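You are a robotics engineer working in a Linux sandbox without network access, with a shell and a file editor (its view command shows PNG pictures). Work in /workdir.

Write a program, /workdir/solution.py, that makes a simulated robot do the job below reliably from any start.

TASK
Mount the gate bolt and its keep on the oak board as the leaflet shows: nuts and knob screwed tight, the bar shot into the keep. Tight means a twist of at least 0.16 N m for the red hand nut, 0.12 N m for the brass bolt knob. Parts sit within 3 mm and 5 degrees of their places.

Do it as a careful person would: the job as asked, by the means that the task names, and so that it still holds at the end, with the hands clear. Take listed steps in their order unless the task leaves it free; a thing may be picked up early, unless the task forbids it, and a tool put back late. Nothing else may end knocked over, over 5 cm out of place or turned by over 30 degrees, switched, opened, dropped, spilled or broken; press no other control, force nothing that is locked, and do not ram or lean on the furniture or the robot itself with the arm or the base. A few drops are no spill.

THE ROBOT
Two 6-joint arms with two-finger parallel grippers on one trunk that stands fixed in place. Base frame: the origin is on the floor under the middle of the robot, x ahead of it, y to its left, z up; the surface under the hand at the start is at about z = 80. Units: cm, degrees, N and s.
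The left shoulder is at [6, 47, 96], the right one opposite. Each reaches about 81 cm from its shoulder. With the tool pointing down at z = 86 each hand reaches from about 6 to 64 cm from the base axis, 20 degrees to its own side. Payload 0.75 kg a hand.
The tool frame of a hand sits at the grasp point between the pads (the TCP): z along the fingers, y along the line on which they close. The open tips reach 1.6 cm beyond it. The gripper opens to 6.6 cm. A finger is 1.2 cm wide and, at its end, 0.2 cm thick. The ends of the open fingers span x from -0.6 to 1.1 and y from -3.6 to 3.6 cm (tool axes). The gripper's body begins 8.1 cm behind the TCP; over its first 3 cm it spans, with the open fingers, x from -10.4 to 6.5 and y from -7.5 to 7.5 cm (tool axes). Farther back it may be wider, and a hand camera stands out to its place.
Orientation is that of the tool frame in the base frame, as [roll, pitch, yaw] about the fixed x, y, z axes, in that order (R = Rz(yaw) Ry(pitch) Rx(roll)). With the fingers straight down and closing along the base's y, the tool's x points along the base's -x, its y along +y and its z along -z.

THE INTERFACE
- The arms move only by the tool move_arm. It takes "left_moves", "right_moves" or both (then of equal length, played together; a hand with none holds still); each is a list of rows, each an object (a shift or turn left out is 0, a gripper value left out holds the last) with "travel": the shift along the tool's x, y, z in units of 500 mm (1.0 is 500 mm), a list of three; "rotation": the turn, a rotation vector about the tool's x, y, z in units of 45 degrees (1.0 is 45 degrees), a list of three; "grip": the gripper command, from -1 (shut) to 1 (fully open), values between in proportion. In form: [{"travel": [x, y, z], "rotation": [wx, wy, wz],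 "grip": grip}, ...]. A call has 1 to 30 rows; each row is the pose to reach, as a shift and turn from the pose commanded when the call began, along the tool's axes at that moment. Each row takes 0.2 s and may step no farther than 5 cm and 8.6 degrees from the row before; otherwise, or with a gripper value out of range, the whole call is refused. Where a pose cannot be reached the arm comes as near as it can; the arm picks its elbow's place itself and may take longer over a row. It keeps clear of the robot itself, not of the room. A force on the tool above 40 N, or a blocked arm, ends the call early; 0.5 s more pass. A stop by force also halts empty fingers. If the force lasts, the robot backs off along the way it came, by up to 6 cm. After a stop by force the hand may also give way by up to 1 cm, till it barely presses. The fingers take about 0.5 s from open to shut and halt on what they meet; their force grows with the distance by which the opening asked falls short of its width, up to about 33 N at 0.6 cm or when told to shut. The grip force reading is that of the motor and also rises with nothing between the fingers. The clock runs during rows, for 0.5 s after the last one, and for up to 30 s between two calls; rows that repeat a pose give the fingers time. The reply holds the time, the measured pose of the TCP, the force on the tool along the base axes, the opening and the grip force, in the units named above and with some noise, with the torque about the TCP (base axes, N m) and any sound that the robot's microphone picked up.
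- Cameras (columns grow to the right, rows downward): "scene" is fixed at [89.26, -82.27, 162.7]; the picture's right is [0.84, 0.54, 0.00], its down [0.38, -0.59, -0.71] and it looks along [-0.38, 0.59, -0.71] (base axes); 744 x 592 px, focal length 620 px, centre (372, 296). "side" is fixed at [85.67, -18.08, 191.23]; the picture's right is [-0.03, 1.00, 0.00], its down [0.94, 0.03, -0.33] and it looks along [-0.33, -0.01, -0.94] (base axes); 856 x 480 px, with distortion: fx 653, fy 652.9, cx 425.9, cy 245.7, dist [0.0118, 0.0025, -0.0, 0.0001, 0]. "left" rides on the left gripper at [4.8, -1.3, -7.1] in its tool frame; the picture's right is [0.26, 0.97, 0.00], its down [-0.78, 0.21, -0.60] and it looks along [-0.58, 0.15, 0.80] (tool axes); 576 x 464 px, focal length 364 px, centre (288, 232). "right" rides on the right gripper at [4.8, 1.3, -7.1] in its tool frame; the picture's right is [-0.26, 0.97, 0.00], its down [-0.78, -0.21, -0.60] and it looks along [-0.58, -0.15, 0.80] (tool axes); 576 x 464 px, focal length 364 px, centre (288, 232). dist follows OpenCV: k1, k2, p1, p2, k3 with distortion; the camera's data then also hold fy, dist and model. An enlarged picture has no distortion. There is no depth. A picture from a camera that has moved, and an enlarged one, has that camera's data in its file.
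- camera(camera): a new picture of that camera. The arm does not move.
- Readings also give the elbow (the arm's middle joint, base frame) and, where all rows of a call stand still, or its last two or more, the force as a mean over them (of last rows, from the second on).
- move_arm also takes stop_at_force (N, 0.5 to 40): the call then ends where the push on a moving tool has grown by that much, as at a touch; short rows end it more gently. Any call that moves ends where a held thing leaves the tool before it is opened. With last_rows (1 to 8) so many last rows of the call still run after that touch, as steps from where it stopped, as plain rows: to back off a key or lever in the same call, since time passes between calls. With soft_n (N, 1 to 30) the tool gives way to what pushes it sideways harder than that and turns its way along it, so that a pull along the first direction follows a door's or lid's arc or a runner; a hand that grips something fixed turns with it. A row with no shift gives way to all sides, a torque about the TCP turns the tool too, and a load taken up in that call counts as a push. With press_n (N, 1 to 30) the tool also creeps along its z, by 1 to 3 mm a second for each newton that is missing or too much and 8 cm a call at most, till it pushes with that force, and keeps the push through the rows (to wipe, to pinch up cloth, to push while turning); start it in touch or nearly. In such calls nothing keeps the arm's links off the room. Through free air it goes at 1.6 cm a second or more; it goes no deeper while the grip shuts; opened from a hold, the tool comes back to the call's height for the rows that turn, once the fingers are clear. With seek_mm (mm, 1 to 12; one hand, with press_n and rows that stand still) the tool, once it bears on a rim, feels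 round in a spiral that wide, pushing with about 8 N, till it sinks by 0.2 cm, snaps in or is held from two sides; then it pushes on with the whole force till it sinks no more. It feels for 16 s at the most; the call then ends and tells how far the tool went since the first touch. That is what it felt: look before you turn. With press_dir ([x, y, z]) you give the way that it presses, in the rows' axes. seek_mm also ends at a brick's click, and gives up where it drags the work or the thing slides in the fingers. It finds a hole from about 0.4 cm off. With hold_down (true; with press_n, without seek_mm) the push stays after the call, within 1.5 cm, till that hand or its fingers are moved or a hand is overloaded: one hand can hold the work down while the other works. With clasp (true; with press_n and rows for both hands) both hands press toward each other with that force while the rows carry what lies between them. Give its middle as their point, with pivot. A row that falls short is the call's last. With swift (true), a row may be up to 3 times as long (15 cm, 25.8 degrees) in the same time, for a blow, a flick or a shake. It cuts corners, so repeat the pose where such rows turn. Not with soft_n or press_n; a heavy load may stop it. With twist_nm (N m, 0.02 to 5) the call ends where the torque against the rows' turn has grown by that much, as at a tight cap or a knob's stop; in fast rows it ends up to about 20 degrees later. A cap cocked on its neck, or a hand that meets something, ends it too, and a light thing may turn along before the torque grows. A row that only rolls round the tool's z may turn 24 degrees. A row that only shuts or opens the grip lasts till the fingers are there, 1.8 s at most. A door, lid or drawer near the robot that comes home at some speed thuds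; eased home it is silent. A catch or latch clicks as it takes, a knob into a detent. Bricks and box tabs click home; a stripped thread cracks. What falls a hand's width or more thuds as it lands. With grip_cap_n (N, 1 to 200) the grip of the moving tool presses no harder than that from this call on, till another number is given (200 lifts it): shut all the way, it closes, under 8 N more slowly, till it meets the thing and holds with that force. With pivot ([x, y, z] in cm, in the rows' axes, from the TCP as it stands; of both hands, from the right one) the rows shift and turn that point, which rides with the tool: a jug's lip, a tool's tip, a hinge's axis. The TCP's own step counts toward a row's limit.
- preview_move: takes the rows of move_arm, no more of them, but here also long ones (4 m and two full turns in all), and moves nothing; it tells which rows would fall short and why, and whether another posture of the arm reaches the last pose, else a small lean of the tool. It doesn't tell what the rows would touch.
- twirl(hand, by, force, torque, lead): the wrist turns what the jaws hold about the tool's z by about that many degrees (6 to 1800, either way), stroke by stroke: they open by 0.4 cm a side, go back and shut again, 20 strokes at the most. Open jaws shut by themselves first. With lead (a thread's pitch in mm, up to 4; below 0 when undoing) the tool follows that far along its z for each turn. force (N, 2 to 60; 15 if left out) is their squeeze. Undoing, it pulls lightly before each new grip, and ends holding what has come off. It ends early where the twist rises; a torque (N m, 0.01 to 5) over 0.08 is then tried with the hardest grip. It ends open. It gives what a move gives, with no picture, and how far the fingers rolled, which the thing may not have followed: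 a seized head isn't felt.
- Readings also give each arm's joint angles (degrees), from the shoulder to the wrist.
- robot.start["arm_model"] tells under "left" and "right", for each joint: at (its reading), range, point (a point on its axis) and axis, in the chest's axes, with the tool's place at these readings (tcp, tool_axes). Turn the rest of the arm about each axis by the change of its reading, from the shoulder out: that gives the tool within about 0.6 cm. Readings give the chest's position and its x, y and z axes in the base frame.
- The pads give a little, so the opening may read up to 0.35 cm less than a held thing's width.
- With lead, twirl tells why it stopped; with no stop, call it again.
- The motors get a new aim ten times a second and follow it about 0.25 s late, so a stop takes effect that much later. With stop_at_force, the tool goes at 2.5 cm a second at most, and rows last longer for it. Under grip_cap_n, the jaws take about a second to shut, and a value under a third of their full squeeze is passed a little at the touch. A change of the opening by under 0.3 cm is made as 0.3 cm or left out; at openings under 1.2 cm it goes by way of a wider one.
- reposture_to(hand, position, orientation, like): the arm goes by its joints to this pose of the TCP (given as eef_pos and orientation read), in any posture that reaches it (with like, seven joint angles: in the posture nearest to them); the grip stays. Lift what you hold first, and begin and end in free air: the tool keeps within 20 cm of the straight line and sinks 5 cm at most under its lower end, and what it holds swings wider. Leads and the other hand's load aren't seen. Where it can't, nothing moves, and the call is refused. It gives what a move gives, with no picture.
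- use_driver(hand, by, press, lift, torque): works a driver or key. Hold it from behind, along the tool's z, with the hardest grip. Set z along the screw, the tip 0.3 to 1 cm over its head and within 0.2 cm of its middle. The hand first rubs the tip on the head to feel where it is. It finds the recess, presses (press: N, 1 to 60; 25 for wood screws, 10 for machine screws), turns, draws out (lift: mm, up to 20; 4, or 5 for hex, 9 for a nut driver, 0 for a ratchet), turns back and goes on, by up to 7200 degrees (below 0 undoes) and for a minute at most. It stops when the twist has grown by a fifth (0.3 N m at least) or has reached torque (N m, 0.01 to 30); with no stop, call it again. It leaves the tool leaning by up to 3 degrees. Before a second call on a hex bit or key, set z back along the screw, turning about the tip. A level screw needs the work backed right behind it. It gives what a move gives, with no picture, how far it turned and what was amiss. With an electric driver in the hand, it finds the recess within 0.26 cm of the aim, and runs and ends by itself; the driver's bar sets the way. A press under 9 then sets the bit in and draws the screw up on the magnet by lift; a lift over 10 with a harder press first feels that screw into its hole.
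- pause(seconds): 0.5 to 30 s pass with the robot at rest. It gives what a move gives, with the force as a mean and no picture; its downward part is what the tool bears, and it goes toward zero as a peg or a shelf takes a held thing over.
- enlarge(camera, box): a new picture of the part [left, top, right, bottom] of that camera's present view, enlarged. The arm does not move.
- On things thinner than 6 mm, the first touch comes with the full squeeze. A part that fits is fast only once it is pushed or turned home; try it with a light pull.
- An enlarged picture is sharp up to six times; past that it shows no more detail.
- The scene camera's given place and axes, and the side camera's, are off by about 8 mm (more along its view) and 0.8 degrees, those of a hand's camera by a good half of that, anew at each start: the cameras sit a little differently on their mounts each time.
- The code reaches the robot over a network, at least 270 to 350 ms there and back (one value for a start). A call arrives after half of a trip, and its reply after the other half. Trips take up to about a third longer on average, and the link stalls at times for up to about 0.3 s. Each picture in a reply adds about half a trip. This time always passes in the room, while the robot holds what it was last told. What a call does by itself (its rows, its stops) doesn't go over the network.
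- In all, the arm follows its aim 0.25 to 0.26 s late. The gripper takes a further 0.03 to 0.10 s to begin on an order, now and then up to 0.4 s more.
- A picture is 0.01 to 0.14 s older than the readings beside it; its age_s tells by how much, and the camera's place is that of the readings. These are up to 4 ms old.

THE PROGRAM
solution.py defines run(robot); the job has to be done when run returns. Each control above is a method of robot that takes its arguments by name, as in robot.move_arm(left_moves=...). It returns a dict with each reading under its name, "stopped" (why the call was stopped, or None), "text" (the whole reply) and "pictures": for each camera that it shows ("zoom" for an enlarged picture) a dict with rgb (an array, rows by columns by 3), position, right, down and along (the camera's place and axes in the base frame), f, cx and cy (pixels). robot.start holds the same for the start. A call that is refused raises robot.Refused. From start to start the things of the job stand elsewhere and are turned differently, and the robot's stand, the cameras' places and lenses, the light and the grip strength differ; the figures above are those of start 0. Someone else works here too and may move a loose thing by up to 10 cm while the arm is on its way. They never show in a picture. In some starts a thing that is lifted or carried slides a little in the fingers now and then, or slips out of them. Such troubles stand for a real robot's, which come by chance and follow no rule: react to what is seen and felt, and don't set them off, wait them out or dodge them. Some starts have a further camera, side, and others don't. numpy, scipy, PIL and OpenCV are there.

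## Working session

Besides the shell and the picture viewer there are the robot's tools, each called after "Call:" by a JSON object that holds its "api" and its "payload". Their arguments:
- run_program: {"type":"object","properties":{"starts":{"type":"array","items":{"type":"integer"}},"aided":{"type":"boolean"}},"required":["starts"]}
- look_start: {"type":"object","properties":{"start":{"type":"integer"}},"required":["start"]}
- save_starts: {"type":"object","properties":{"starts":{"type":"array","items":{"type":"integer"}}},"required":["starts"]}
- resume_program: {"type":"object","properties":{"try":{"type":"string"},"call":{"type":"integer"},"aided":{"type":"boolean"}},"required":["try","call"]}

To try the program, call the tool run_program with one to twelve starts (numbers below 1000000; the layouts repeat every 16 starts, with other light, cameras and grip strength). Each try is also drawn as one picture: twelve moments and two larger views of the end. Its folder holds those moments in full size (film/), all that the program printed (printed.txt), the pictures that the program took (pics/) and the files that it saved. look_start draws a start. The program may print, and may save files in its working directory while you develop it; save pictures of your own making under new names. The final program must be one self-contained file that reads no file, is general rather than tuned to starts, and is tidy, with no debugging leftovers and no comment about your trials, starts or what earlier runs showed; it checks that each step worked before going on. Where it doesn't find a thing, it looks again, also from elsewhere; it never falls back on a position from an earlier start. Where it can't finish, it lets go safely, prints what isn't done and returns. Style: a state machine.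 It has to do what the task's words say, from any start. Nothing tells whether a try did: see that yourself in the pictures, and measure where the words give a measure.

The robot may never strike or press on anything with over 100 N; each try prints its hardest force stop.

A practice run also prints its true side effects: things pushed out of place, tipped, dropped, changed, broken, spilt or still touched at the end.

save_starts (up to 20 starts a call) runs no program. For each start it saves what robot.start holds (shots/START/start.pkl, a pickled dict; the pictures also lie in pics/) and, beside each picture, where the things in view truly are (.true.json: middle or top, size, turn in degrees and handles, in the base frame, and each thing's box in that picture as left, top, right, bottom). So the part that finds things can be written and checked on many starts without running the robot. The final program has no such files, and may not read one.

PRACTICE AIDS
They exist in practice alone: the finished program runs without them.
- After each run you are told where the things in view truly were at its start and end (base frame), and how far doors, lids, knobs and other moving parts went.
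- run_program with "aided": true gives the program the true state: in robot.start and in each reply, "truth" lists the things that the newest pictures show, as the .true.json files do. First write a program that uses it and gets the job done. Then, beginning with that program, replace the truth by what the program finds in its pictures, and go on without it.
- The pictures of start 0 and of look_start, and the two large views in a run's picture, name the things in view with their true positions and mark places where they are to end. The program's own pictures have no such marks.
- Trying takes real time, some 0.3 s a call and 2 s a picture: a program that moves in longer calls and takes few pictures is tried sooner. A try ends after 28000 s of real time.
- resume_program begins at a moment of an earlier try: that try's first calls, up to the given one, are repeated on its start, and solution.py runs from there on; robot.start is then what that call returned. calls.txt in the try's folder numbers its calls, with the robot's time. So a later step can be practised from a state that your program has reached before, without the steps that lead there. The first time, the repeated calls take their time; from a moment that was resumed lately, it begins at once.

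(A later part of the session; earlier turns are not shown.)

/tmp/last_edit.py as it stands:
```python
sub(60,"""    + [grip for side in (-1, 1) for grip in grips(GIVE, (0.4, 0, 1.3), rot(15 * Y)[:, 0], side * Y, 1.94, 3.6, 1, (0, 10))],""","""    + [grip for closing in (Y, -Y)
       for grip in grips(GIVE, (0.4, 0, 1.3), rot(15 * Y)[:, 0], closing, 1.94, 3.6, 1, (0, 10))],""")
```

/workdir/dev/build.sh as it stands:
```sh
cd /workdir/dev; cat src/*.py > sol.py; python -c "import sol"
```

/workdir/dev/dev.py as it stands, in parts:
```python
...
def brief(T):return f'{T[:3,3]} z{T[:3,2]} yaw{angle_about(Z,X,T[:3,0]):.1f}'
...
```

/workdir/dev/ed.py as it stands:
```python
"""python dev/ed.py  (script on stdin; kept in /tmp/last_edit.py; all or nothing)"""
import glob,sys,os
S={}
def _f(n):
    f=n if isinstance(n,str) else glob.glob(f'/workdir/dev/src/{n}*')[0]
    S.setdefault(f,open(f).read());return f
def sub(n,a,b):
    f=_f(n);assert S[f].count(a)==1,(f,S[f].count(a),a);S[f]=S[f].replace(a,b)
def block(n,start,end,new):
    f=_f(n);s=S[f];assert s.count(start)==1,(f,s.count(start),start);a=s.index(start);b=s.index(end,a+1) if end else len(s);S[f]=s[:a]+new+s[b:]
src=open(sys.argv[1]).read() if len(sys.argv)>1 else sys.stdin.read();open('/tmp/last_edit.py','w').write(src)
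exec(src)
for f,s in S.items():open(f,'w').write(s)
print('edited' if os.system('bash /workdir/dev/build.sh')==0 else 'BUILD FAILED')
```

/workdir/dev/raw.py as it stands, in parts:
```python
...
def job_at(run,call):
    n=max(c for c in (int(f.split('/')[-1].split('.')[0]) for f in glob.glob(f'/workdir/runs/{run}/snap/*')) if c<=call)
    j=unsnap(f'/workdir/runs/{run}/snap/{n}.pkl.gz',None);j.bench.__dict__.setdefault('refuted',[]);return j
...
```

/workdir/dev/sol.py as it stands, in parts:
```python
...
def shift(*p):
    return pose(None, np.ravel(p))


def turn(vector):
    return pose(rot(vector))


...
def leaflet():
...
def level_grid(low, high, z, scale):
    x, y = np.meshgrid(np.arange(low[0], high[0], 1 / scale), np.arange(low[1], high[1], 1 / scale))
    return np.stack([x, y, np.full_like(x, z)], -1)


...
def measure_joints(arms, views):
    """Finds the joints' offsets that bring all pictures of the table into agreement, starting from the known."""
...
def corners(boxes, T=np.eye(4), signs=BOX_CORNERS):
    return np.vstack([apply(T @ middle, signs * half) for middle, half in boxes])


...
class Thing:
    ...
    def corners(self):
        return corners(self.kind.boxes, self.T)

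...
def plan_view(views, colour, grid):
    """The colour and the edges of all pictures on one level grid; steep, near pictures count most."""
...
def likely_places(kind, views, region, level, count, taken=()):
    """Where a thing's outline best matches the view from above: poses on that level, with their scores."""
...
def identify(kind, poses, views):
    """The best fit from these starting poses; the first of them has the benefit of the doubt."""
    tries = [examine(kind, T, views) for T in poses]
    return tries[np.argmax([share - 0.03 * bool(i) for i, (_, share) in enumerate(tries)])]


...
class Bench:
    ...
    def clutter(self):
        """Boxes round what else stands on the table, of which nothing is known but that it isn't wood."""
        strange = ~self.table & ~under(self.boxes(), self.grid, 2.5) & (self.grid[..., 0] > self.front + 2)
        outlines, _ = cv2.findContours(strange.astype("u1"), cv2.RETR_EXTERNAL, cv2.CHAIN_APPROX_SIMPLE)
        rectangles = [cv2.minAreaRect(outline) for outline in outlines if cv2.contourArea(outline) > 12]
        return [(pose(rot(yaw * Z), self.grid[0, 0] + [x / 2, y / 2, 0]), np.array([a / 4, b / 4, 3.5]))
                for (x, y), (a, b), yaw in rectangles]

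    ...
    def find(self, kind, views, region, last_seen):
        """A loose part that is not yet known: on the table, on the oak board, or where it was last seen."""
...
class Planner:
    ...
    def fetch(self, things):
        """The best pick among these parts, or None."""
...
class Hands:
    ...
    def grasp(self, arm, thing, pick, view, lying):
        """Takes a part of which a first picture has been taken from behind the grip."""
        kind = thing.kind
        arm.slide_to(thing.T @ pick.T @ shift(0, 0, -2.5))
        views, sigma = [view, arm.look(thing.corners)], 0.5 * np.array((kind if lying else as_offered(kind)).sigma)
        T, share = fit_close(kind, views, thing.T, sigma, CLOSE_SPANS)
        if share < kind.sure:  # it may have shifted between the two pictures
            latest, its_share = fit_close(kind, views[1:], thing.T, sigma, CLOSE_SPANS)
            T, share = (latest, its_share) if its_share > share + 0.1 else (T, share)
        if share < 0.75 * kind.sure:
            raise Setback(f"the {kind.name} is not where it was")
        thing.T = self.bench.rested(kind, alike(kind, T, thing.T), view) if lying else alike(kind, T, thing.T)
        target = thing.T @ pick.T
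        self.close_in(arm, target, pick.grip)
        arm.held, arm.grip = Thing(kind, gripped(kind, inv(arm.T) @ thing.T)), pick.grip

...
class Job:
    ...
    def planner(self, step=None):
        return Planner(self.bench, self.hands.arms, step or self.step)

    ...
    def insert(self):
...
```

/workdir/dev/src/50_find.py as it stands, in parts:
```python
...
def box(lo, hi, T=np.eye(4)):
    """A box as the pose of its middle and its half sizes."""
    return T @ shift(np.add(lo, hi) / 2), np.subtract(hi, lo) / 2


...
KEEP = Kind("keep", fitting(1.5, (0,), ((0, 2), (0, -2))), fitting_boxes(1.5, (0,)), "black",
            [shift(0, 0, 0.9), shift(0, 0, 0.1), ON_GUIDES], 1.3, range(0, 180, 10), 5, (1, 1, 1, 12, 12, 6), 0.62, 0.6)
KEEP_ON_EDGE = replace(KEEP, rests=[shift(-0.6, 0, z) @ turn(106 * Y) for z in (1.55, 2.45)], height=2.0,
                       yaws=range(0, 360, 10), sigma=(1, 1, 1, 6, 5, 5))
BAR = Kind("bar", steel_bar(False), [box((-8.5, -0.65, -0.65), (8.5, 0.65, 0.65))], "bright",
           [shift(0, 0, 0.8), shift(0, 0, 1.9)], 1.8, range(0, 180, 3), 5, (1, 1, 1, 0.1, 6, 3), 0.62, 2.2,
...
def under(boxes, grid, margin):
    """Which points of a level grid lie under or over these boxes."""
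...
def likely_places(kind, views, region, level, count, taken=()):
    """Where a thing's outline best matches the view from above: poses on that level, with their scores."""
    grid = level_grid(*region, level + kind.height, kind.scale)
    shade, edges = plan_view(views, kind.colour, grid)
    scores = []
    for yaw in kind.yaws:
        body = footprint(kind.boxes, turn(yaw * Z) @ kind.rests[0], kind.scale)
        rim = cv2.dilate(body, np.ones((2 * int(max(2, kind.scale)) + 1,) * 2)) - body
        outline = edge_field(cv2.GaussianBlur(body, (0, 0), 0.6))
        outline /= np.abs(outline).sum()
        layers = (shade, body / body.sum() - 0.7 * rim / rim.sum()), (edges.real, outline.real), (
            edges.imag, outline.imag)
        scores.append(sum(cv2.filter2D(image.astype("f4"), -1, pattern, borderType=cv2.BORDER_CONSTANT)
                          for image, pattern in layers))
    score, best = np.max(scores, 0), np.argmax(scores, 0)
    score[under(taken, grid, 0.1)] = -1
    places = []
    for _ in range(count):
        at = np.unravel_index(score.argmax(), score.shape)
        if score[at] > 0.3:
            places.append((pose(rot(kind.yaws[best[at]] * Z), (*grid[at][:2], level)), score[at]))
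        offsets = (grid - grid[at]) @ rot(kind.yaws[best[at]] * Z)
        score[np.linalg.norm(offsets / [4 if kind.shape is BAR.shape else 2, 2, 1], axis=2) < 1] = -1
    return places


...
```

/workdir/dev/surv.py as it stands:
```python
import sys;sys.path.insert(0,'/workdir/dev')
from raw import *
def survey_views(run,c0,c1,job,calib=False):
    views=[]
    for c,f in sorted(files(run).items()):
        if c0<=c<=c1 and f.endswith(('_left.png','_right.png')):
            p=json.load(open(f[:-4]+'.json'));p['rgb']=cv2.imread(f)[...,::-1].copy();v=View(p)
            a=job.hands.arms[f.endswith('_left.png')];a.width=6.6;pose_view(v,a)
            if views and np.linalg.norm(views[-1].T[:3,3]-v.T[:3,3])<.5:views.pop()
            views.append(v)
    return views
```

View /tmp/a.png

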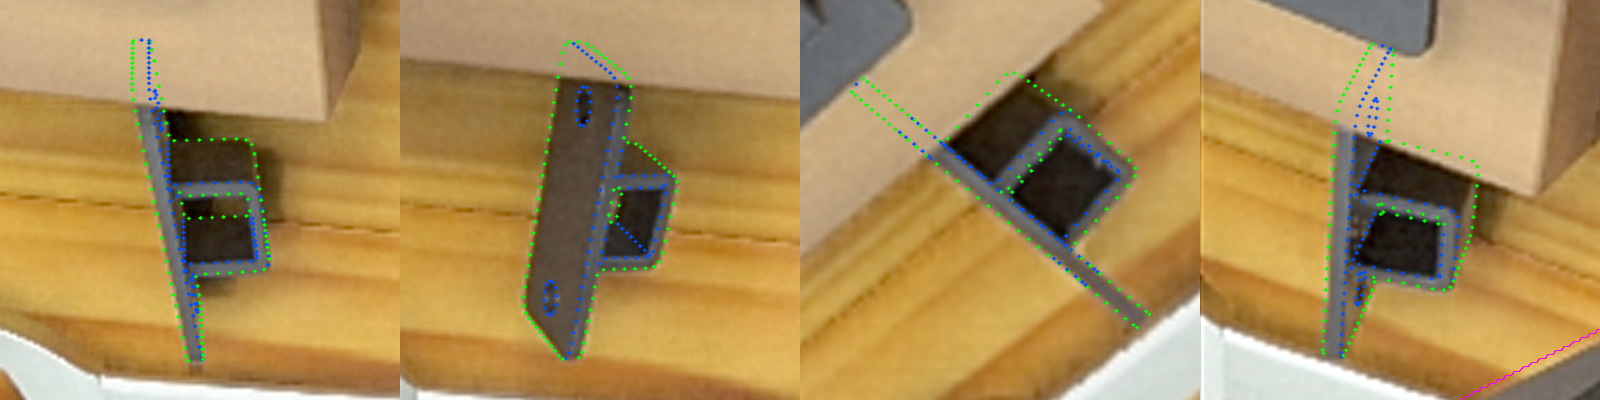

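```bash
cd /workdir; cat dev/src/20_shape.py
```

```text
# ---------------------------------------------------------------- shapes, and fitting them to pictures

# A material is told from its surroundings by one mix of R, G and B that is higher inside it.
ANY, BLACK, RED, STEEL = range(4)
SIGHT_LINE = np.r_[0.1:1:0.1, 1:4.5:0.2][:, None]
MIX = np.array([[0, 0, 0], [-1, 0, 0.6], [1, -2, 1], [-0.35, 0, 1]], float)


class Shape:
    """The edges of a rigid thing, with enough of its volume to tell which of them a camera sees."""

    def __init__(self, step, inner=0.4, graze=0.0):
        """inner is the weight of edges within the outline. An edge counts as hidden if the line of sight to it
        clears the body by less than the share graze of the distance."""
        self.step, self.rows, self.limbs, self.boxes, self.rounds = step, [], [], [], []
        self.inner, self.margin = inner, 0.03 - graze * SIGHT_LINE

    def edge(self, a, b, n1, n2, kind=ANY, smooth=False, weight=1.0, face=False):
        a, b = np.array(a, float), np.array(b, float)
        length = np.linalg.norm(b - a)
        count = max(1, round(length / self.step))
        weight *= min(1.0, length / self.step)
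        for t in (np.arange(count) + 0.5) / count:
            self.rows.append([*(a + t * (b - a)), *((b - a) / length), *n1, *n2, kind, smooth, weight, face])

    def prism(self, outline, lo, hi, kind, axes=(0, 1, 2), weights=(1.0, 1.0), face=False):
        """An anticlockwise outline in the first two axes, drawn out along the third."""
        A = np.eye(3)[list(axes)]
        pts = np.array(outline, float) @ A[:2]
        sides = unit(np.roll(pts, -1, 0) - pts)
        normals = np.cross(sides, A[2])
        for i, a in enumerate(pts):
            b = pts[(i + 1) % len(pts)]
            if weights[0]:
                self.edge(a + lo * A[2], b + lo * A[2], -A[2], normals[i], kind, weight=weights[0])
            self.edge(a + hi * A[2], b + hi * A[2], A[2], normals[i], kind, weight=weights[1], face=face)
            if weights[0]:
                smooth = normals[i] @ normals[i - 1] > 0.5
                self.edge(a + lo * A[2], a + hi * A[2], normals[i - 1], normals[i], kind, smooth, weights[0])

    def ring(self, centre, r, n1, n2, kind, weight=1.0, count=None, face=False, smooth=False):
        """A circle about z; the normals of the faces that meet in it are given as (outward, up)."""
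        count = count or max(12, round(2 * np.pi * r / self.step))
        for t in np.arange(count) * 2 * np.pi / count:
            out, up = np.array([np.cos(t), np.sin(t), 0]), np.array([0, 0, 1.0])
            self.rows.append([*(centre + r * out), -out[1], out[0], 0, *(n1[0] * out + n1[1] * up),
                              *(n2[0] * out + n2[1] * up), kind, smooth, weight, face])

    def lathe(self, xy, profile, kind, weight=1.0, foot=1.0):
        """A turned body; the profile lists (radius, height) from the bottom up, and may have a weight for each."""
        pts, weights = np.array(profile, float), np.broadcast_to(weight, len(profile))
        sides = unit(np.diff(pts, axis=0))
        normals = np.vstack([[0, -1], sides[:, ::-1] * [1, -1], [0, 1]])
        for i, (r, z) in enumerate(pts):
            if i or foot:
                self.ring(np.array([*xy, z]), r, normals[i], normals[i + 1], kind, weights[i] * (1 if i else foot),
                          smooth=normals[i] @ normals[i + 1] > 0.9)
        for a, b, n, weight in zip(pts, pts[1:], normals[1:], weights[1:]):
            if b[1] > a[1]:
                self.limbs.append((np.array([*xy, 0.0]), a, b, n, kind, weight))
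        self.rounds.append((np.array(xy, float), pts))

    def solid(self, lo, hi):
        self.boxes.append((np.array(lo, float), np.array(hi, float)))

    def inside(self, P, margin=np.array([0.03])):
        hit = np.zeros(P.shape[:-1], bool)
        for lo, hi in self.boxes:
            hit |= ((P > lo + margin) & (P < hi - margin)).all(-1)
        for xy, pts in self.rounds:
            r = np.interp(P[..., 2], pts[:, 1], pts[:, 0], left=-1, right=-1)
            hit |= np.hypot(P[..., 0] - xy[0], P[..., 1] - xy[1]) < r - margin[..., 0]
        return hit

    def seen(self, eye):
        """Points of the edges seen from eye: place, tangent, outward direction, material and weight."""
        rows = [np.asarray(self.rows)]
        self.rows = rows[0]
        for origin, a, b, n, kind, weight in self.limbs:
            d = eye - origin
            reach = (a[0] * n[0] - (d[2] - a[1]) * n[1]) / (n[0] * max(np.hypot(*d[:2]), 1e-6))
            if abs(reach) < 1:
                count = max(1, round(np.linalg.norm(b - a) / min(self.step, 0.2)))
                for t in np.arctan2(d[1], d[0]) + np.arccos(reach) * np.array([1, -1]):
                    B = np.array([[np.cos(t), np.sin(t), 0], [0, 0, 1]])
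                    normal, look = n @ B, 0.01 * unit(d - a @ B)
                    rows.append([[*(origin + (a + s * (b - a)) @ B), *(unit(b - a) @ B), *(normal + look),
                                  *(normal - look), kind, 1, weight, 0] for s in (np.arange(count) + 0.5) / count])
        rows = np.vstack(rows)
        to_eye = unit(eye - rows[:, :3])
        f1, f2 = (rows[:, 6:9] * to_eye).sum(1) > 0, (rows[:, 9:12] * to_eye).sum(1) > 0
        keep = (f1 ^ f2) | (f1 & f2 & (rows[:, 13] == 0))
        rows, to_eye, crease, f1 = rows[keep], to_eye[keep], (f1 & f2)[keep], f1[keep]
        line = to_eye[:, None] * SIGHT_LINE
        keep = ~self.inside(rows[:, None, :3] + line, self.margin).any(1)
        face = (rows[:, 15] > 0) & f1
        inner = ~face & (crease | self.inside(rows[:, None, :3] - line).any(1))
        out = np.where(face[:, None], rows[:, 9:12] - rows[:, 6:9] * (rows[:, 6:9] * rows[:, 9:12]).sum(1)[:, None],
                       rows[:, 6:9] + rows[:, 9:12])
        kind = np.where(inner, ANY, rows[:, 12]).astype(int)
        weight = rows[:, 14] * np.where(inner, self.inner, 1.0)
        return rows[keep, :3], rows[keep, 3:6], out[keep], kind[keep], weight[keep]


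class Group:
    """Shapes at given poses that are fitted as one. Screens are further shapes that only hide them;
    if marks are given, only the edges close to these points count."""

    def __init__(self, members, screens=(), marks=None):
        self.members, self.screens, self.marks = list(members), list(screens), marks

    def seen(self, eye):
        found = []
        for i, (shape, T) in enumerate(self.members):
            P, D, out, kind, weight = shape.seen(apply(inv(T), eye))
            P, free = apply(T, P), np.ones(len(P), bool)
            if self.marks is not None:
                free = np.linalg.norm(P[:, None] - self.marks, axis=2).min(1) < 0.9
            line = P[:, None] + unit(eye - P)[:, None] * SIGHT_LINE
            for other, place in self.members[:i] + self.members[i + 1:] + self.screens:
                free &= ~other.inside(apply(inv(place), line)).any(1)
            found.append([a[free] for a in (P, D @ T[:3, :3].T, out @ T[:3, :3].T, kind, weight)])
        return [np.concatenate(a) for a in zip(*found)]


def rounded(a, b, r):
    turn = np.radians([0, 30, 60, 90])
    return [((a - r) * sx + r * np.cos(t + k * np.pi / 2), (b - r) * sy + r * np.sin(t + k * np.pi / 2))
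            for k, (sx, sy) in enumerate([(1, 1), (-1, 1), (-1, -1), (1, -1)]) for t in turn]


SHEET, GUIDE_TOP, GUIDE_OUT, GUIDE_IN, HOLE_R = 0.3, 2.0, 0.97, 0.73, 0.36


def fitting(half, guides, holes):
    """The bolt plate or the keep: a sheet with holes, under square guides that run along x."""
    s = Shape(0.25)
    s.prism(rounded(half, 2.9, 0.4), 0, SHEET, BLACK, weights=(0.7, 1.0))
    s.solid([-half + 0.05, -2.85, 0], [half - 0.05, 2.85, SHEET])
    o, i, top, roof = GUIDE_OUT, GUIDE_IN, GUIDE_TOP, GUIDE_TOP - GUIDE_OUT + GUIDE_IN
    arch = [(i, SHEET), (o, SHEET), (o, top - 0.2), (o - 0.06, top - 0.06), (o - 0.2, top), (0.2 - o, top),
            (0.06 - o, top - 0.06), (-o, top - 0.2), (-o, SHEET), (-i, SHEET), (-i, roof), (i, roof)]
    for x in guides:
        s.prism(arch, x - 1, x + 1, BLACK, axes=(1, 2, 0))
        s.solid([x - 1, 0.05 - o, roof], [x + 1, o - 0.05, top])
        s.solid([x - 1, i, 0], [x + 1, o, top - 0.1])
        s.solid([x - 1, -o, 0], [x + 1, -i, top - 0.1])
    for x, y in holes:
        s.ring(np.array([x, y, SHEET]), HOLE_R, (0, 1), (-1, 0), ANY, 1.2)
        s.ring(np.array([x, y, 0]), HOLE_R, (0, -1), (-1, 0), ANY, 1.2)
    return s


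OAK_TOP, STUD_TOP, PLATE_X, KEEP_X = 3.6, 1.2, -2.0, 6.7
STUDS = [(PLATE_X - 1, 2), (PLATE_X + 1, -2), (KEEP_X, -2)]
TRAY_STANDS = [((x - a, y - b, 0), (x + a, y + b, 0.85)) for x, y, a, b in (
    (-12, -4.8, 0.35, 1.5), (-2, -4.8, 0.35, 1.5), (-13, 3.1, 0.35, 2.6), (-5, 3.1, 0.35, 2.6), (6.9, -3.3, 1.7, 1.5),
    (2.5, 5, 0.25, 0.25), (8.25, 5, 0.25, 0.25), (14, 5, 0.25, 0.25))]
LEAFLET_PANEL, LEAFLET_SLOPE = 30.0, rot(-28 * X)


def stud(s, xy, top=STUD_TOP, weight=2.0):
    s.lathe(xy, [(0.3, 0), (0.3, top - 0.12), (0.2, top)], STEEL, weight, foot=0.3)


def oak_board():
    s = Shape(0.4)
    for a, b in ((-10.5, 4.66), (5.06, 10.5)):
        s.solid([a, -5, -OAK_TOP], [b, 5, 0])
        for y in (-4.98, 4.98):
            s.edge((a, y, -0.03), (b, y, -0.03), Z, np.sign(y) * Y)
        for x, side in ((a, -1), (b, 1)):
            s.edge((x, -5, -0.03), (x, 5, -0.03), Z, side * X)
    for xy in STUDS:
        stud(s, xy)
    stud(s, (KEEP_X, 2), 0.9)
    return s


def hand_nut():
    s = Shape(0.15)
    s.lathe((0, 0), [(0.65, 0), (0.65, 1.8), (1.19, 1.8), (1.19, 2.8)], RED, foot=0.7)
    s.ring(np.array([0, 0, 2.8]), 0.32, (0, 1), (-1, 0), ANY)
    return s


def knob():
    s = Shape(0.15, inner=1.0, graze=0.05)
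    s.lathe((0, 0), [(0.2, 0), (0.3, 0.12), (0.3, 0.7), (0.55, 0.7), (0.55, 2.93), (1.24, 3.48), (1.22, 4.36),
                     (0.9, 4.61), (0.5, 4.74), (0.05, 4.8)], ANY, [2.5] * 5 + [1] * 5)
    return s


def steel_bar(hole):
    s = Shape(0.3)
    h = 0.65
    for k in range(4):
        R = rot([90 * k, 0, 0])
        up, side = R @ [0, 0, 1.0], R @ [0, 1.0, 0]
        s.edge(R @ [-8, h, h], R @ [8, h, h], up, side, ANY)
        for e in (-1, 1):
            slope = unit(up * 0.5 + [0.24 * e, 0, 0])
            s.edge(R @ [8 * e, -h, h], R @ [8 * e, h, h], up, slope, ANY, weight=1.5)
            s.edge(R @ [8.5 * e, -0.41, 0.41], R @ [8.5 * e, 0.41, 0.41], slope, (e, 0, 0), ANY, weight=3)
    if hole:
        s.ring(h * Z, 0.32, (0, 1), (-1, 0), ANY, 4.0, count=16)
    s.solid([-8, -h, -h], [8, h, h])
    s.solid([-8.5, -0.41, -0.41], [8.5, 0.41, 0.41])
    return s


def parts_board():
    s = Shape(0.6)
    s.prism([(16.5, 8.5), (-16.5, 8.5), (-16.5, -8.5), (16.5, -8.5)], -0.9, 0, ANY, weights=(0, 1.0))
    for lo, hi in TRAY_STANDS:
        s.prism([hi[:2], (lo[0], hi[1]), lo[:2], (hi[0], lo[1])], 0, hi[2], ANY, weights=(0, 2.0))
    return s


def leaflet():
    s = Shape(0.8)
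    foot, top = np.array([0, -9.65, 0.1]), np.array([0, -9.65, 0]) + LEAFLET_PANEL * LEAFLET_SLOPE[:, 2]
    front = -LEAFLET_SLOPE[:, 1]
    for side in (-1, 1):
        s.edge(foot + 21 * side * X, top + 21 * side * X, front, side * X)
        s.edge((21 * side, -9.65, 0.2), (21 * side, 9.65, 0.2), Z, side * X)
    s.edge(foot - 21 * X, foot + 21 * X, front, -Z)
    s.edge(top - 21 * X, top + 21 * X, front, Y)
    return s


def candidates(view, uv, normal, kind, span):
    """Looks across each edge point for steps in colour: the best three, as offsets and strengths."""
    step = max(0.5, span / 12)
    s = np.arange(-span - 2 * step, span + 2.01 * step, step)
    along = normal[:, ::-1] * [1, -1]
    grid, side = uv[:, None] + s[:, None] * normal[:, None], along[:, None] * max(1.2, step)
    strips = view.sample(np.hstack([grid - side, grid, grid + side]), max(0.7, 0.7 * step))
    strip = strips.reshape(len(uv), 3, len(s), 3).mean(1)
    change = strip[:, 2:] - strip[:, :-2]
    level = np.sqrt(strip[:, 1:-1].mean(2) + 25)
    plain = np.linalg.norm(change, axis=2) * 0.5
    strength = np.where(kind[:, None] == ANY, plain, -np.einsum("nsc,nc->ns", change, MIX[kind])) / level
    a, b, c = strength[:, :-2], strength[:, 1:-1], strength[:, 2:]
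    peak = np.where((b > a) & (b >= c) & (b > 0), b, 0)
    offset = s[2:-2] + step * 0.5 * (a - c) / np.minimum(a - 2 * b + c, -1e-6)
    best = np.argsort(-peak, axis=1)[:, :3]
    peak, offset = np.take_along_axis(peak, best, 1), np.take_along_axis(offset, best, 1)
    return np.where(peak > 0, offset, 0), peak ** 2 / (peak ** 2 + 0.25) * (peak / (peak[:, :1] + 1e-6)) ** 0.5


def edge_points(shape, T, view):
    P, D, out, kind, weight = shape.seen(apply(inv(T), view.T[:3, 3]))
    W = apply(T, P)
    uv = view.project(W)
    tangent = view.project(W + 0.01 * D @ T[:3, :3].T) - uv
    normal = unit(tangent[:, ::-1] * [1, -1] + 1e-9)
    normal *= np.where((normal * (view.project(W + 0.01 * out @ T[:3, :3].T) - uv)).sum(1) < 0, -1, 1)[:, None]
    depth = view.depth(W)
    weight = weight * np.clip(np.linalg.norm(tangent, axis=1) * depth / view.f / 0.007, 0, 1)
    ok = view.shows(W)
    return P[ok], uv[ok], normal[ok], kind[ok], weight[ok], depth[ok]


NUDGES = [nudged(np.eye(4), 1e-3 * e) for e in np.eye(6)]


def fit(sights, T, sigma, spans, prior=None, frame=np.eye(4)):
    """Moves the pose T until a shape's edges lie on the pictures' edges; sights pairs shapes with views.

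    sigma (cm and degrees, at and along a frame in the shape) is how far it may stray from the prior pose,
    and spans are how far the edges are sought in each round. Returns the pose and the share of edges found.
    """
    prior = T if prior is None else prior
    R, p = frame[:3, :3], frame[:3, 3]
    A = np.block([[R.T, np.radians(np.cross(p, R.T))], [np.zeros((3, 3)), R.T]]) / np.asarray(sigma)[:, None]
    stiff, share = A.T @ A, 0.0
    for span in spans:
        parts = []
        for shape, view in sights:
            P, uv, normal, kind, weight, depth = edge_points(shape, T, view)
            if len(P) < 6:
                continue
            scale = view.f / np.median(depth)
            pixels = max(2.5, span * scale)
            offset, strength = candidates(view, uv, normal, kind, pixels)
            J = np.stack([((view.project(apply(T @ step, P)) - uv) * normal).sum(1) * 1e3 for step in NUDGES], 1)
            noise = np.full(len(P), np.hypot(0.4, 0.012 * scale))
            parts.append((J, offset, strength, weight, np.full(len(P), pixels), noise))
        if not parts:
            return T, 0.0
        J, offset, strength, weight, pixels, noise = (np.concatenate(a) for a in zip(*parts))
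        away = inv(T) @ prior
        x0, x = np.r_[away[:3, 3], rotvec(away[:3, :3])], np.zeros(6)
        for width in (0.7, 0.5, 0.4, 0.3, 0.22, 0.16, 0.16):
            tolerance = np.maximum(width * pixels, 1.3 * noise)
            miss = offset - (J @ x)[:, None]
            like = strength * np.exp(-0.5 * (miss / tolerance[:, None]) ** 2)
            total = like.sum(1) + 1e-9
            w = weight * total / (total + 0.15) / np.maximum(tolerance, noise) ** 2
            H = J.T @ (J * w[:, None]) + stiff
            x = x + np.linalg.solve(H, J.T @ (w * (like * miss).sum(1) / total) + stiff @ (x0 - x))
        T = nudged(T, x)
        near = strength * np.exp(-0.5 * ((offset - (J @ x)[:, None]) / (2.5 * noise[:, None])) ** 2)
        share = near.max(1) @ weight / weight.sum()
    return T, share


def surest(fits):
    return max(fits, key=lambda found: found[1], default=(None, 0.0))


FINGER_TIP = 1.6
PAD = np.array([0.33, 0, FINGER_TIP])  # midway between the fingertips, in the tool's frame


def finger_corners(side, width, length):
    """The four corners of a finger's section at that distance from its tip, in the tool's frame."""
    x0, x1 = -0.163 - 0.367 * length, 0.83 + 0.189 * length
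    y0, y1 = width / 2 + 0.1 * length, width / 2 + 0.147 + 0.455 * length
    return np.array([[x, side * y, FINGER_TIP - length] for x, y in ((x0, y0), (x1, y0), (x1, y1), (x0, y1))])


def fingers(width):
    s = Shape(0.12)
    for side in (-1, 1):
        tip, root = finger_corners(side, width, 0), finger_corners(side, width, 4.0)
        normals = unit(np.cross(np.roll(tip, -1, 0) - tip, tip - root)) * side
        for i in range(4):
            s.edge(tip[i], root[i], normals[i - 1], normals[i], BLACK, weight=0.4)
            s.edge(tip[i], tip[(i + 1) % 4], (0, 0, 1), normals[i], BLACK, weight=2.0)
    return s


@functools.cache
def hand_balls(opening, sign, lengths=(0.45, 1.1, 2, 3.2, 4.5, 6)):
    """The hand's bulk as balls (x, y, z, radius) in the tool's frame."""
    balls = [[*p, 0] for side in (-1, 1) for length in lengths for p in finger_corners(side, opening, length)]
    for side in (-1, 1):
        balls += [[0, side * (opening / 2 + 2.2), -6.5, 2.2], [0, side * 2.8, -9.3, 2.7],
                  [-0.5, side * 5.7, -9.3, 2.2], [0.5, side * 5.7, -9.3, 2.2], [-8.3, side * 0.8, -10.4, 2.9]]
    return np.array(balls + [[-4.5, 0, -11.3, 2.9], [5.5, -1.3 * sign, -7.9, 1.6], [0, 0, -13, 3.7], [0, 0, -17, 3.5]])


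def placed(T, balls):
    return np.c_[apply(T, balls[:, :3]), balls[:, 3]]


def apart(a, b):
    """How far each of the balls a is from the nearest of the balls b."""
    return (np.linalg.norm(a[:, None, :3] - b[:, :3], axis=2) - b[:, 3]).min(1) - a[:, 3]
```

```bash
cd /workdir; python dev/ed.py <<'E'
sub(50,"""        beside, near = self.oak.boxes + (self.leaflet.boxes if self.leaflet else []), self.oak.corners[:, :2]
""","""        beside = [box((0, -99, 0), (self.front, 99, 1)), *self.oak.boxes, *(self.leaflet.boxes if self.leaflet else [])]
        near = self.oak.corners[:, :2]
""")
sub(50,"""yaws=range(0, 360, 10), sigma=(1, 1, 1, 6, 5, 5))""","""yaws=range(0, 360, 10), sigma=(1, 1, 1, 6, 5, 5), sure=0.52)""")
E
cat >> /tmp/t2.py <<'E'
print(B.front)
beside=beside+[box((0, -99, 0), (B.front, 99, 1))]
for kind in (KEEP,KEEP_ON_EDGE):
  for place,score in likely_places(kind,views,region,TABLE,8,beside):
    T,share=identify(kind,[place@r for r in kind.rests],views);print(brief(place),round(score,2),'->',brief(T),round(share,2))
E
python /tmp/t2.py
```

```text
edited
18 [789, 891]
['keep'] 25.150044679641724
nut [27.22 23.75 79.93] z[0. 0. 1.] yaw-0.0
nut [ 59.63 -15.02  79.93] z[0. 0. 1.] yaw0.0
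nut [41.41  2.72 80.85] z[0. 0. 1.] yaw0.0
bar [31.56 12.3  82.27] z[-0.  0.  1.] yaw89.3
knob [44.72  8.01 81.35] z[ 0.88 -0.48 -0.04] yaw151.4
[ 39.48 -24.58  83.51]
[20.8  3.6 80. ] z[0. 0. 1.] yaw0.0 0.8 -> [20.65  3.65 81.66] z[ 0.02 -0.02  1.  ] yaw0.4 0.26
[20.8  0.8 80. ] z[0. 0. 1.] yaw0.0 0.78 -> [20.34  0.98 82.9 ] z[ 0.03 -0.01  1.  ] yaw-0.0 0.27
[20.8  5.6 80. ] z[0. 0. 1.] yaw0.0 0.77 -> [20.83  5.42 81.06] z[-0.01  0.25  0.97] yaw-4.2 0.29
[21.  39.2 80. ] z[0. 0. 1.] yaw0.0 0.76 -> [20.65 37.77 82.66] z[-0.02 -0.    1.  ] yaw-0.4 0.15
[ 20.4 -43.4  80. ] z[0. 0. 1.] yaw180.0 0.87 -> [ 22.04 -43.02  81.79] z[-0.94  0.13 -0.33] yaw-2.3 0.3
[35.2 52.6 80. ] z[0. 0. 1.] yaw90.0 0.84 -> [36.11 52.33 81.56] z[0.04 0.99 0.1 ] yaw45.3 0.29
[21.  14.2 80. ] z[0. 0. 1.] yaw180.0 0.8 -> [22.38 14.69 83.66] z[-0.95  0.01 -0.32] yaw-11.7 0.4
[21.   2.2 80. ] z[0. 0. 1.] yaw180.0 0.8 -> [22.76  1.99 82.15] z[-0.96  0.01 -0.29] yaw1.4 0.35
[0.26, 0.21, 0.24, 0.32, 0.62, 0.62, 0.63, 0.24, 0.28, 0.3, 0.24, 0.27, 0.26, 0.25, 0.31, 0.23, 0.22, 0.23]
[ 47.56 -18.27  81.44] z[ 0.    0.96 -0.27] yaw-86.9 0.6278987016292269
23.0
[35.8 53.4 80. ] z[0. 0. 1.] yaw90.0 0.73 -> [36.87 53.83 80.77] z[-0.1   0.35 -0.93] yaw91.3 0.54
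[54.2 42.4 80. ] z[0. 0. 1.] yaw0.0 0.73 -> [54.53 42.33 81.17] z[ 0.43 -0.11 -0.9 ] yaw-0.2 0.44
[54.2 49.  80. ] z[0. 0. 1.] yaw0.0 0.72 -> [54.63 49.49 81.1 ] z[ 0.4  -0.07 -0.91] yaw-2.9 0.44
[56.  50.6 80. ] z[0. 0. 1.] yaw90.0 0.66 -> [56.21 50.98 80.56] z[-0.04 -0.18  0.98] yaw89.8 0.27
[60.2 50.6 80. ] z[0. 0. 1.] yaw90.0 0.62 -> [60.   50.83 80.91] z[-0.13 -0.14  0.98] yaw88.8 0.12
[54.2 44.6 80. ] z[0. 0. 1.] yaw0.0 0.61 -> [54.58 45.22 81.08] z[ 0.45  0.04 -0.89] yaw-0.2 0.42
[60.2 41.  80. ] z[0. 0. 1.] yaw100.0 0.61 -> [60.94 40.95 80.32] z[ 0.02 -0.08  1.  ] yaw89.5 0.35
[44.8 53.2 80. ] z[0. 0. 1.] yaw90.0 0.6 -> [44.02 53.11 82.14] z[ 0.07  0.17 -0.98] yaw88.6 0.48
[35.2 52.6 80. ] z[0. 0. 1.] yaw90.0 0.84 -> [36.11 52.33 81.56] z[0.04 0.99 0.1 ] yaw45.3 0.29
[32.4 52.6 80. ] z[0. 0. 1.] yaw90.0 0.74 -> [32.64 52.35 81.49] z[0.02 1.   0.09] yaw49.4 0.24
[44.  52.4 80. ] z[0. 0. 1.] yaw90.0 0.71 -> [44.02 51.8  81.38] z[0.01 0.9  0.44] yaw87.9 0.28
[30.2 52.6 80. ] z[0. 0. 1.] yaw90.0 0.71 -> [30.32 52.34 81.51] z[0.01 1.   0.08] yaw65.9 0.38
[53.4 42.4 80. ] z[0. 0. 1.] yaw0.0 0.71 -> [53.34 42.32 81.64] z[0.99 0.1  0.04] yaw75.1 0.28
[53.4 48.  80. ] z[0. 0. 1.] yaw0.0 0.68 -> [53.07 48.3  81.54] z[ 0.97 -0.02  0.26] yaw1.0 0.26
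[37.2 52.4 80. ] z[0. 0. 1.] yaw90.0 0.66 -> [37.21 52.49 81.44] z[0.02 1.   0.04] yaw54.2 0.27
[27.6 52.6 80. ] z[0. 0. 1.] yaw90.0 0.66 -> [27.46 52.35 81.48] z[0.04 1.   0.08] yaw43.8 0.22
```

```bash
cd /workdir; cat > /tmp/t3.py <<'E'
import sys;sys.path.insert(0,'/workdir/dev')
from surv import *
j=job_at('045_start83',100);B=j.bench
cl=B.clutter();print([(m[:2,3],h[:2]) for m,h in cl])
views=survey_views('044_start83',200,239,j);measure_joints(j.hands.arms,views)
region=((B.front-3,-50),(70,54))
grid=level_grid(*region,TABLE+2,5);shade,edges=plan_view(views,'black',grid)
im=np.hstack([shade,np.abs(edges)]).T
cv2.imwrite('/tmp/a.png',cv2.resize((255*im).clip(0,255).astype('u1'),None,fx=2,fy=2))
beside=B.oak.boxes+B.leaflet.boxes+[box((0, -99, 0), (B.front, 99, 1))]+cl
for kind in (KEEP,KEEP_ON_EDGE):
  for place,score in likely_places(kind,views,region,TABLE,8,beside):
    T,share=identify(kind,[place@r for r in kind.rests],views);print(brief(place),round(score,2),'->',brief(T),round(share,2))
print(B.leaflet.T)
E
python /tmp/t3.py
```

```text
[(array([62.25, 47.25]), array([6.25, 7.25])), (array([47.43, 23.73]), array([5.36, 2.92])), (array([67.25, 14.25]), array([2.75, 2.25])), (array([ 55., -14.]), array([11.,  2.])), (array([ 55.5 , -39.75]), array([10.25,  2.5 ]))]
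[35.9 53.4 80. ] z[0. 0. 1.] yaw90.0 0.73 -> [36.94 53.82 80.78] z[-0.06  0.36 -0.93] yaw90.9 0.53
[54.3 42.4 80. ] z[0. 0. 1.] yaw0.0 0.73 -> [54.52 42.34 81.18] z[ 0.43 -0.11 -0.9 ] yaw-0.3 0.43
[54.1 48.8 80. ] z[0. 0. 1.] yaw0.0 0.72 -> [54.65 49.37 81.06] z[ 0.41  0.01 -0.91] yaw-1.7 0.44
[54.1 44.6 80. ] z[0. 0. 1.] yaw0.0 0.61 -> [54.58 45.23 81.08] z[ 0.45  0.04 -0.89] yaw-0.2 0.42
[44.9 53.2 80. ] z[0. 0. 1.] yaw90.0 0.61 -> [44.02 53.11 82.14] z[ 0.07  0.17 -0.98] yaw88.6 0.48
[59.7 40.8 80. ] z[0. 0. 1.] yaw90.0 0.6 -> [60.67 40.96 80.35] z[ 0.02 -0.12  0.99] yaw89.5 0.35
[55.7 40.8 80. ] z[0. 0. 1.] yaw90.0 0.59 -> [55.69 40.98 81.48] z[ 0.08 -0.23 -0.97] yaw83.6 0.41
[32.9 53.4 80. ] z[0. 0. 1.] yaw90.0 0.59 -> [34.94 53.82 80.78] z[ 0.02  0.37 -0.93] yaw89.6 0.49
[35.3 52.6 80. ] z[0. 0. 1.] yaw90.0 0.85 -> [36.1  52.32 81.58] z[0.04 0.99 0.1 ] yaw44.3 0.29
[32.5 52.6 80. ] z[0. 0. 1.] yaw90.0 0.75 -> [32.72 52.35 81.47] z[0.02 1.   0.1 ] yaw57.1 0.24
[30.3 52.6 80. ] z[0. 0. 1.] yaw90.0 0.71 -> [30.4  52.34 81.51] z[0.02 1.   0.08] yaw58.1 0.37
[53.5 42.4 80. ] z[0. 0. 1.] yaw0.0 0.71 -> [53.37 42.32 81.6 ] z[0.99 0.11 0.04] yaw76.6 0.28
[44.1 52.4 80. ] z[0. 0. 1.] yaw90.0 0.7 -> [44.01 51.81 81.37] z[0.   0.9  0.43] yaw88.7 0.28
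[53.3 47.8 80. ] z[0. 0. 1.] yaw0.0 0.69 -> [52.49 48.17 81.71] z[ 0.87 -0.02  0.49] yaw-5.7 0.3
[27.5 52.6 80. ] z[0. 0. 1.] yaw90.0 0.65 -> [27.43 52.22 81.75] z[0.04 1.   0.09] yaw41.2 0.22
[53.3 45.8 80. ] z[0. 0. 1.] yaw0.0 0.65 -> [52.78 45.68 81.62] z[0.93 0.02 0.37] yaw14.5 0.22
[[ -0.03   1.     0.    39.73]
 [ -1.    -0.03   0.01 -60.96]
 [  0.01  -0.     1.    80.  ]
 [  0.     0.     0.     1.  ]]
```

View /tmp/a.png

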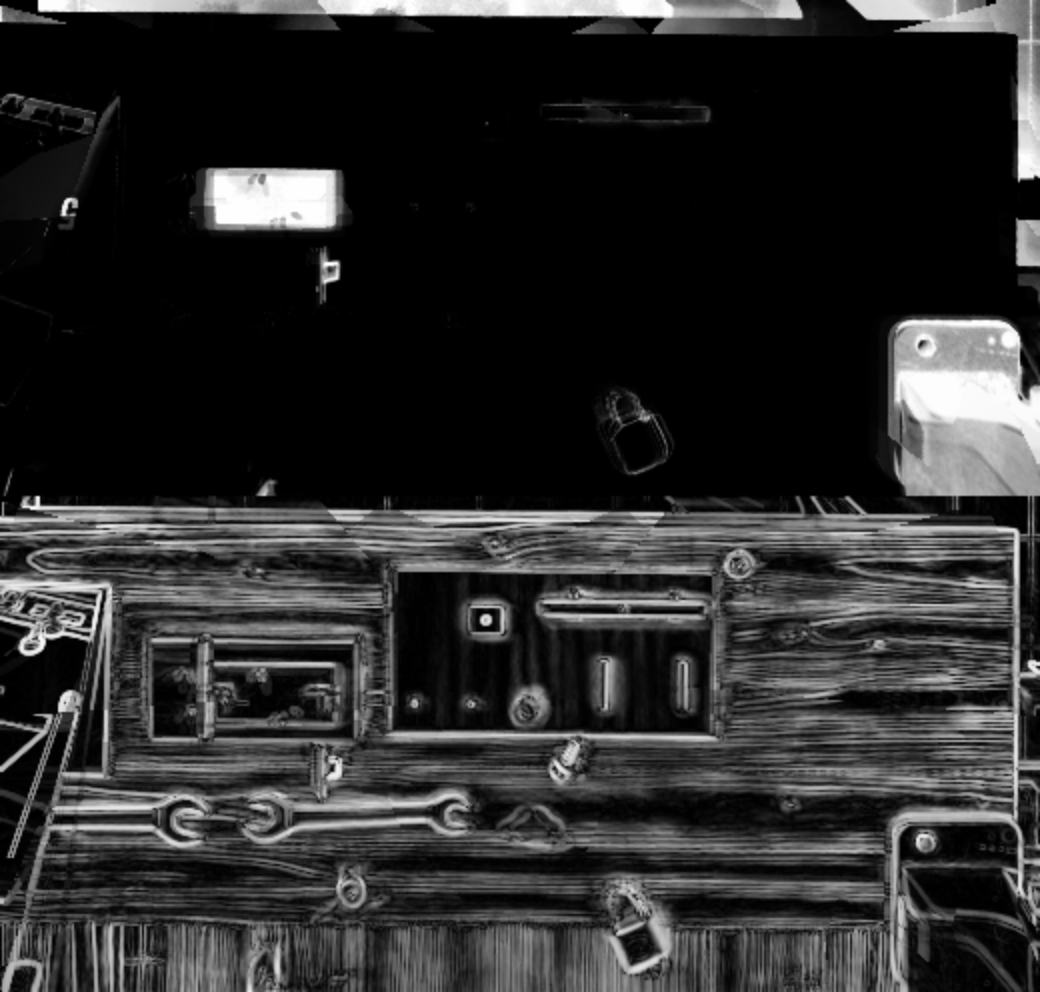

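```bash
cd /workdir; python dev/ed.py <<'E'
block(50,"KEEP_ON_EDGE = ","BAR = Kind","""KEEP_ON_EDGE = replace(KEEP, boxes=[box((-1.5, -2.9, 0), (-0.5, 2.9, SHEET)), box((-1, -1, 0), (-0.9, 1, GUIDE_TOP))],
                       rests=[shift(-0.6, 0, z) @ turn(106 * Y) for z in (1.55, 2.45)], height=2.6,
                       yaws=range(0, 360, 10), sigma=(1, 1, 1, 6, 5, 5), sure=0.52)
""")
sub(50,"""    score[under(taken, grid, 0.1)] = -1
""","""    if kind.shape is KEEP.shape:  # or the edges of large dark things would outdo it
        score -= cv2.blur(shade * ~under(taken, grid, 0.5), (int(10 * kind.scale),) * 2, borderType=cv2.BORDER_REPLICATE)
    score[under(taken, grid, 0.1)] = -1
""")
E
sed -n '/^KEEP_ON_EDGE/,/^BAR_LEANING/p' dev/src/50_find.py; sed -i 's/\]+cl$/]/' /tmp/t3.py; python /tmp/t3.py
```

```text
edited
KEEP_ON_EDGE = replace(KEEP, boxes=[box((-1.5, -2.9, 0), (-0.5, 2.9, SHEET)), box((-1, -1, 0), (-0.9, 1, GUIDE_TOP))],
                       rests=[shift(-0.6, 0, z) @ turn(106 * Y) for z in (1.55, 2.45)], height=2.6,
                       yaws=range(0, 360, 10), sigma=(1, 1, 1, 6, 5, 5), sure=0.52)
BAR = Kind("bar", steel_bar(False), [box((-8.5, -0.65, -0.65), (8.5, 0.65, 0.65))], "bright",
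           [shift(0, 0, 0.8), shift(0, 0, 1.9)], 1.8, range(0, 180, 3), 5, (1, 1, 1, 0.1, 6, 3), 0.62, 2.2,
           steel_bar(True))
BAR_LEANING = replace(BAR, rests=[shift(0, 0, 2.8) @ turn(tilt * Y) for tilt in (-12, 12)], height=3.4)
[(array([62.25, 47.25]), array([6.25, 7.25])), (array([47.43, 23.73]), array([5.36, 2.92])), (array([67.25, 14.25]), array([2.75, 2.25])), (array([ 55., -14.]), array([11.,  2.])), (array([ 55.5 , -39.75]), array([10.25,  2.5 ]))]
[29.5 18.6 80. ] z[0. 0. 1.] yaw0.0 0.52 -> [29.54 19.07 80.65] z[ 0.13  0.01 -0.99] yaw-0.8 0.38
[41.7 19.8 80. ] z[0. 0. 1.] yaw90.0 0.41 -> [42.34 20.32 80.53] z[0.03 0.11 0.99] yaw89.9 0.29
[29.5 16.6 80. ] z[0. 0. 1.] yaw0.0 0.4 -> [29.52 16.94 81.11] z[-0.24 -0.01  0.97] yaw-0.5 0.27
[44.9 53.2 80. ] z[0. 0. 1.] yaw90.0 0.39 -> [44.02 53.11 82.14] z[ 0.07  0.17 -0.98] yaw88.6 0.48
[ 48.7 -17.2  80. ] z[0. 0. 1.] yaw100.0 0.39 -> [ 49.72 -17.12  79.95] z[-0.07 -0.03  1.  ] yaw91.3 0.41
[29.5 14.4 80. ] z[0. 0. 1.] yaw0.0 0.38 -> [29.5  14.06 80.6 ] z[ 0.14  0.01 -0.99] yaw-0.6 0.29
[ 50.3 -41.6  80. ] z[0. 0. 1.] yaw0.0 0.38 -> [ 51.53 -41.93  81.78] z[ 0.3  -0.14 -0.94] yaw-5.8 0.24
[29.3  7.4 80. ] z[0. 0. 1.] yaw0.0 0.38 -> [29.43  7.53 81.11] z[-0.33 -0.01  0.94] yaw-0.6 0.29
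[ 47.3 -17.8  80. ] z[0. 0. 1.] yaw90.0 0.75 -> [ 47.56 -18.28  81.45] z[ 0.    0.96 -0.28] yaw-88.4 0.62
[43.7 51.8 80. ] z[0. 0. 1.] yaw90.0 0.55 -> [43.57 51.08 82.44] z[-0.12  0.99  0.02] yaw170.6 0.16
[45.7 51.6 80. ] z[0. 0. 1.] yaw90.0 0.53 -> [46.07 50.71 81.54] z[-0.08  0.99 -0.14] yaw-106.0 0.16
[35.5 51.8 80. ] z[0. 0. 1.] yaw90.0 0.5 -> [36.14 52.32 81.57] z[0.06 0.99 0.1 ] yaw39.3 0.29
[52.3 42.4 80. ] z[0. 0. 1.] yaw0.0 0.48 -> [53.14 43.03 79.88] z[ 1.    0.07 -0.07] yaw147.3 0.18
[ 29.5 -46.4  80. ] z[0. 0. 1.] yaw0.0 0.48 -> [ 29.48 -45.73  81.85] z[ 1.   -0.02  0.01] yaw61.5 0.33
[ 51.5 -37.8  80. ] z[0. 0. 1.] yaw0.0 0.43 -> [ 53.22 -38.92  79.78] z[ 0.75 -0.04 -0.66] yaw-179.9 0.49
[30.7 12.8 80. ] z[0. 0. 1.] yaw0.0 0.43 -> [30.66 13.32 82.23] z[ 0.99 -0.01  0.13] yaw7.2 0.27
[[ -0.03   1.     0.    39.73]
 [ -1.    -0.03   0.01 -60.96]
 [  0.01  -0.     1.    80.  ]
 [  0.     0.     0.     1.  ]]
```

```bash
cd /workdir; python /tmp/t2.py | head -10; cat > dev/survall.py <<'E'
import sys;sys.path.insert(0,'/workdir/dev')
from surv import *
part=int(sys.argv[1])
runs=[r.split('/')[-1] for r in sorted(glob.glob('/workdir/runs/039_*')+glob.glob('/workdir/runs/042_*')) if os.path.exists(r+'/snap')]
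for run in runs[part::2]:
    n=min(int(f.split('/')[-1].split('.')[0]) for f in glob.glob(f'/workdir/runs/{run}/snap/*'))
    j=job_at(run,n);B=j.bench
    if not B.oak:continue
    views=survey_views(run,0,n,j);measure_joints(j.hands.arms,views)
    old={t.kind.name:t for t in B.loose};B.loose=[];region=(B.front-3,-50),(70,54);out=[]
    for kind in (PLATE,KEEP):
        t=B.find(kind,views,region,[]);o=old.get(kind.name)
        if t:B.loose.append(t)
        out.append(f'{kind.name} '+('MISSED' if not t else f'd {np.linalg.norm(t.T[:3,3]-o.T[:3,3]) if o else -1:.2f} z {t.T[2,2]:.2f}'))
    B.loose=list(old.values())
    for k in (0,1):
        B.mounted={s.name:Thing(s.kind,s.place) for s in STEPS[:k]};t0=time.time()
        p=j.planner(STEPS[k]).fetch([old[STEPS[k].kind.name]]);B.loose.remove(p.thing)
        out.append(f'{p.arm.side[0]} {p.grip.use} w{p.grip.width} c{p.cost:.1f} {"relay" if p.spot is not None else ""} {time.time()-t0:.0f}s')
    print(run,' | '.join(out),flush=True)
E
python dev/survall.py 0 > /tmp/s0.txt 2>&1 & python dev/survall.py 1 > /tmp/s1.txt 2>&1; wait; cat /tmp/s0.txt /tmp/s1.txt
```

```text
18 [789, 891]
[] 24.386948108673096
keep [ 47.56 -18.28  81.45] z[ 0.    0.96 -0.28] yaw-88.3
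nut [27.22 23.75 79.93] z[0. 0. 1.] yaw-0.0
nut [ 59.63 -15.02  79.93] z[0. 0. 1.] yaw0.0
nut [41.41  2.72 80.85] z[0. 0. 1.] yaw0.0
bar [31.56 12.3  82.27] z[-0.  0.  1.] yaw89.3
knob [44.72  8.01 81.35] z[ 0.88 -0.48 -0.04] yaw151.4
('right', 'give', np.float64(15.4), 2.0, 3.8, 19, array([36.98,  1.17, 82.4 ])) 7.18797492980957
[ 39.48 -24.58  83.51]
039_start65 bolt plate d 0.22 z 1.00 | keep d 0.17 z 0.91 | l mount w1.94 c8.4 relay 3s | r mount w1.94 c2.6  0s
039_start67 bolt plate d 0.06 z 0.98 | keep d 0.06 z 0.97 | l give w1.94 c8.6 relay 2s | r mount w1.94 c1.6  0s
039_start70 bolt plate d 0.20 z 0.97 | keep d 0.16 z 1.00 | l give w1.94 c12.9 relay 3s | r mount w1.94 c4.7  0s
039_start73 bolt plate d 0.55 z 1.00 | keep d 0.26 z 0.96 | l mount w1.94 c6.9  3s | r mount w1.94 c0.3  0s
039_start77 bolt plate d 0.10 z 0.96 | keep d 0.19 z -1.00 | l mount w1.94 c10.3 relay 2s | r mount w1.94 c0.0  0s
042_start69 bolt plate d 0.19 z 0.97 | keep d 0.23 z 1.00 | l mount w1.94 c9.9 relay 2s | r mount w1.94 c0.1  0s
042_start75 bolt plate d 0.11 z 0.98 | keep d 0.40 z -0.97 | l mount w1.94 c5.8 relay 2s | r mount w1.94 c2.1  0s
042_start79 bolt plate d 0.47 z 0.97 | keep d 0.18 z 1.00 | l mount w1.94 c11.1  3s | r mount w1.94 c1.1  0s
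042_start82 bolt plate d 0.11 z 0.99 | keep d 0.19 z 1.00 | l mount w1.94 c9.9  3s | l mount w1.94 c6.0 relay 0s
042_start88 bolt plate d 0.16 z 0.99 | keep d 0.38 z -1.00 | l carry w1.94 c10.9 relay 2s | r mount w1.94 c0.0  0s
039_start66 bolt plate d 0.29 z 0.99 | keep d 0.20 z 1.00 | l mount w1.94 c10.4  3s | l mount w1.94 c6.0 relay 0s
039_start68 bolt plate d 0.04 z 0.99 | keep d 0.19 z 1.00 | l carry w1.94 c12.6 relay 2s | r mount w1.94 c1.9  0s
039_start72 bolt plate d 0.59 z 0.99 | keep d 0.40 z 1.00 | l carry w1.94 c10.6 relay 2s | r mount w1.94 c0.0  0s
039_start74 bolt plate d 0.21 z 0.97 | keep d 0.36 z 0.99 | l mount w1.94 c7.7  3s | l carry w1.94 c7.2 relay 0s
039_start78 bolt plate d 0.40 z 0.99 | keep d 0.66 z 0.99 | l mount w1.94 c9.1 relay 2s | r mount w1.94 c4.7  0s
042_start71 bolt plate d 0.24 z 1.00 | keep d 0.30 z 1.00 | l mount w1.94 c3.3  1s | r mount w1.94 c3.3  0s
042_start76 bolt plate d 0.11 z 0.99 | keep d 0.18 z 1.00 | l mount w1.94 c10.8  2s | r mount w1.94 c1.8  0s
042_start81 bolt plate d 0.15 z 1.00 | keep d 0.12 z 0.91 | l mount w1.94 c8.4 relay 3s | r mount w1.94 c2.6  0s
042_start84 bolt plate d 0.17 z 0.99 | keep d 0.19 z 1.00 | l carry w1.94 c12.6 relay 2s | r mount w1.94 c1.9  0s
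042_start89 bolt plate d 0.45 z 1.00 | keep d 0.29 z 0.97 | l mount w1.94 c6.7  2s | r mount w1.94 c0.3  0s
```

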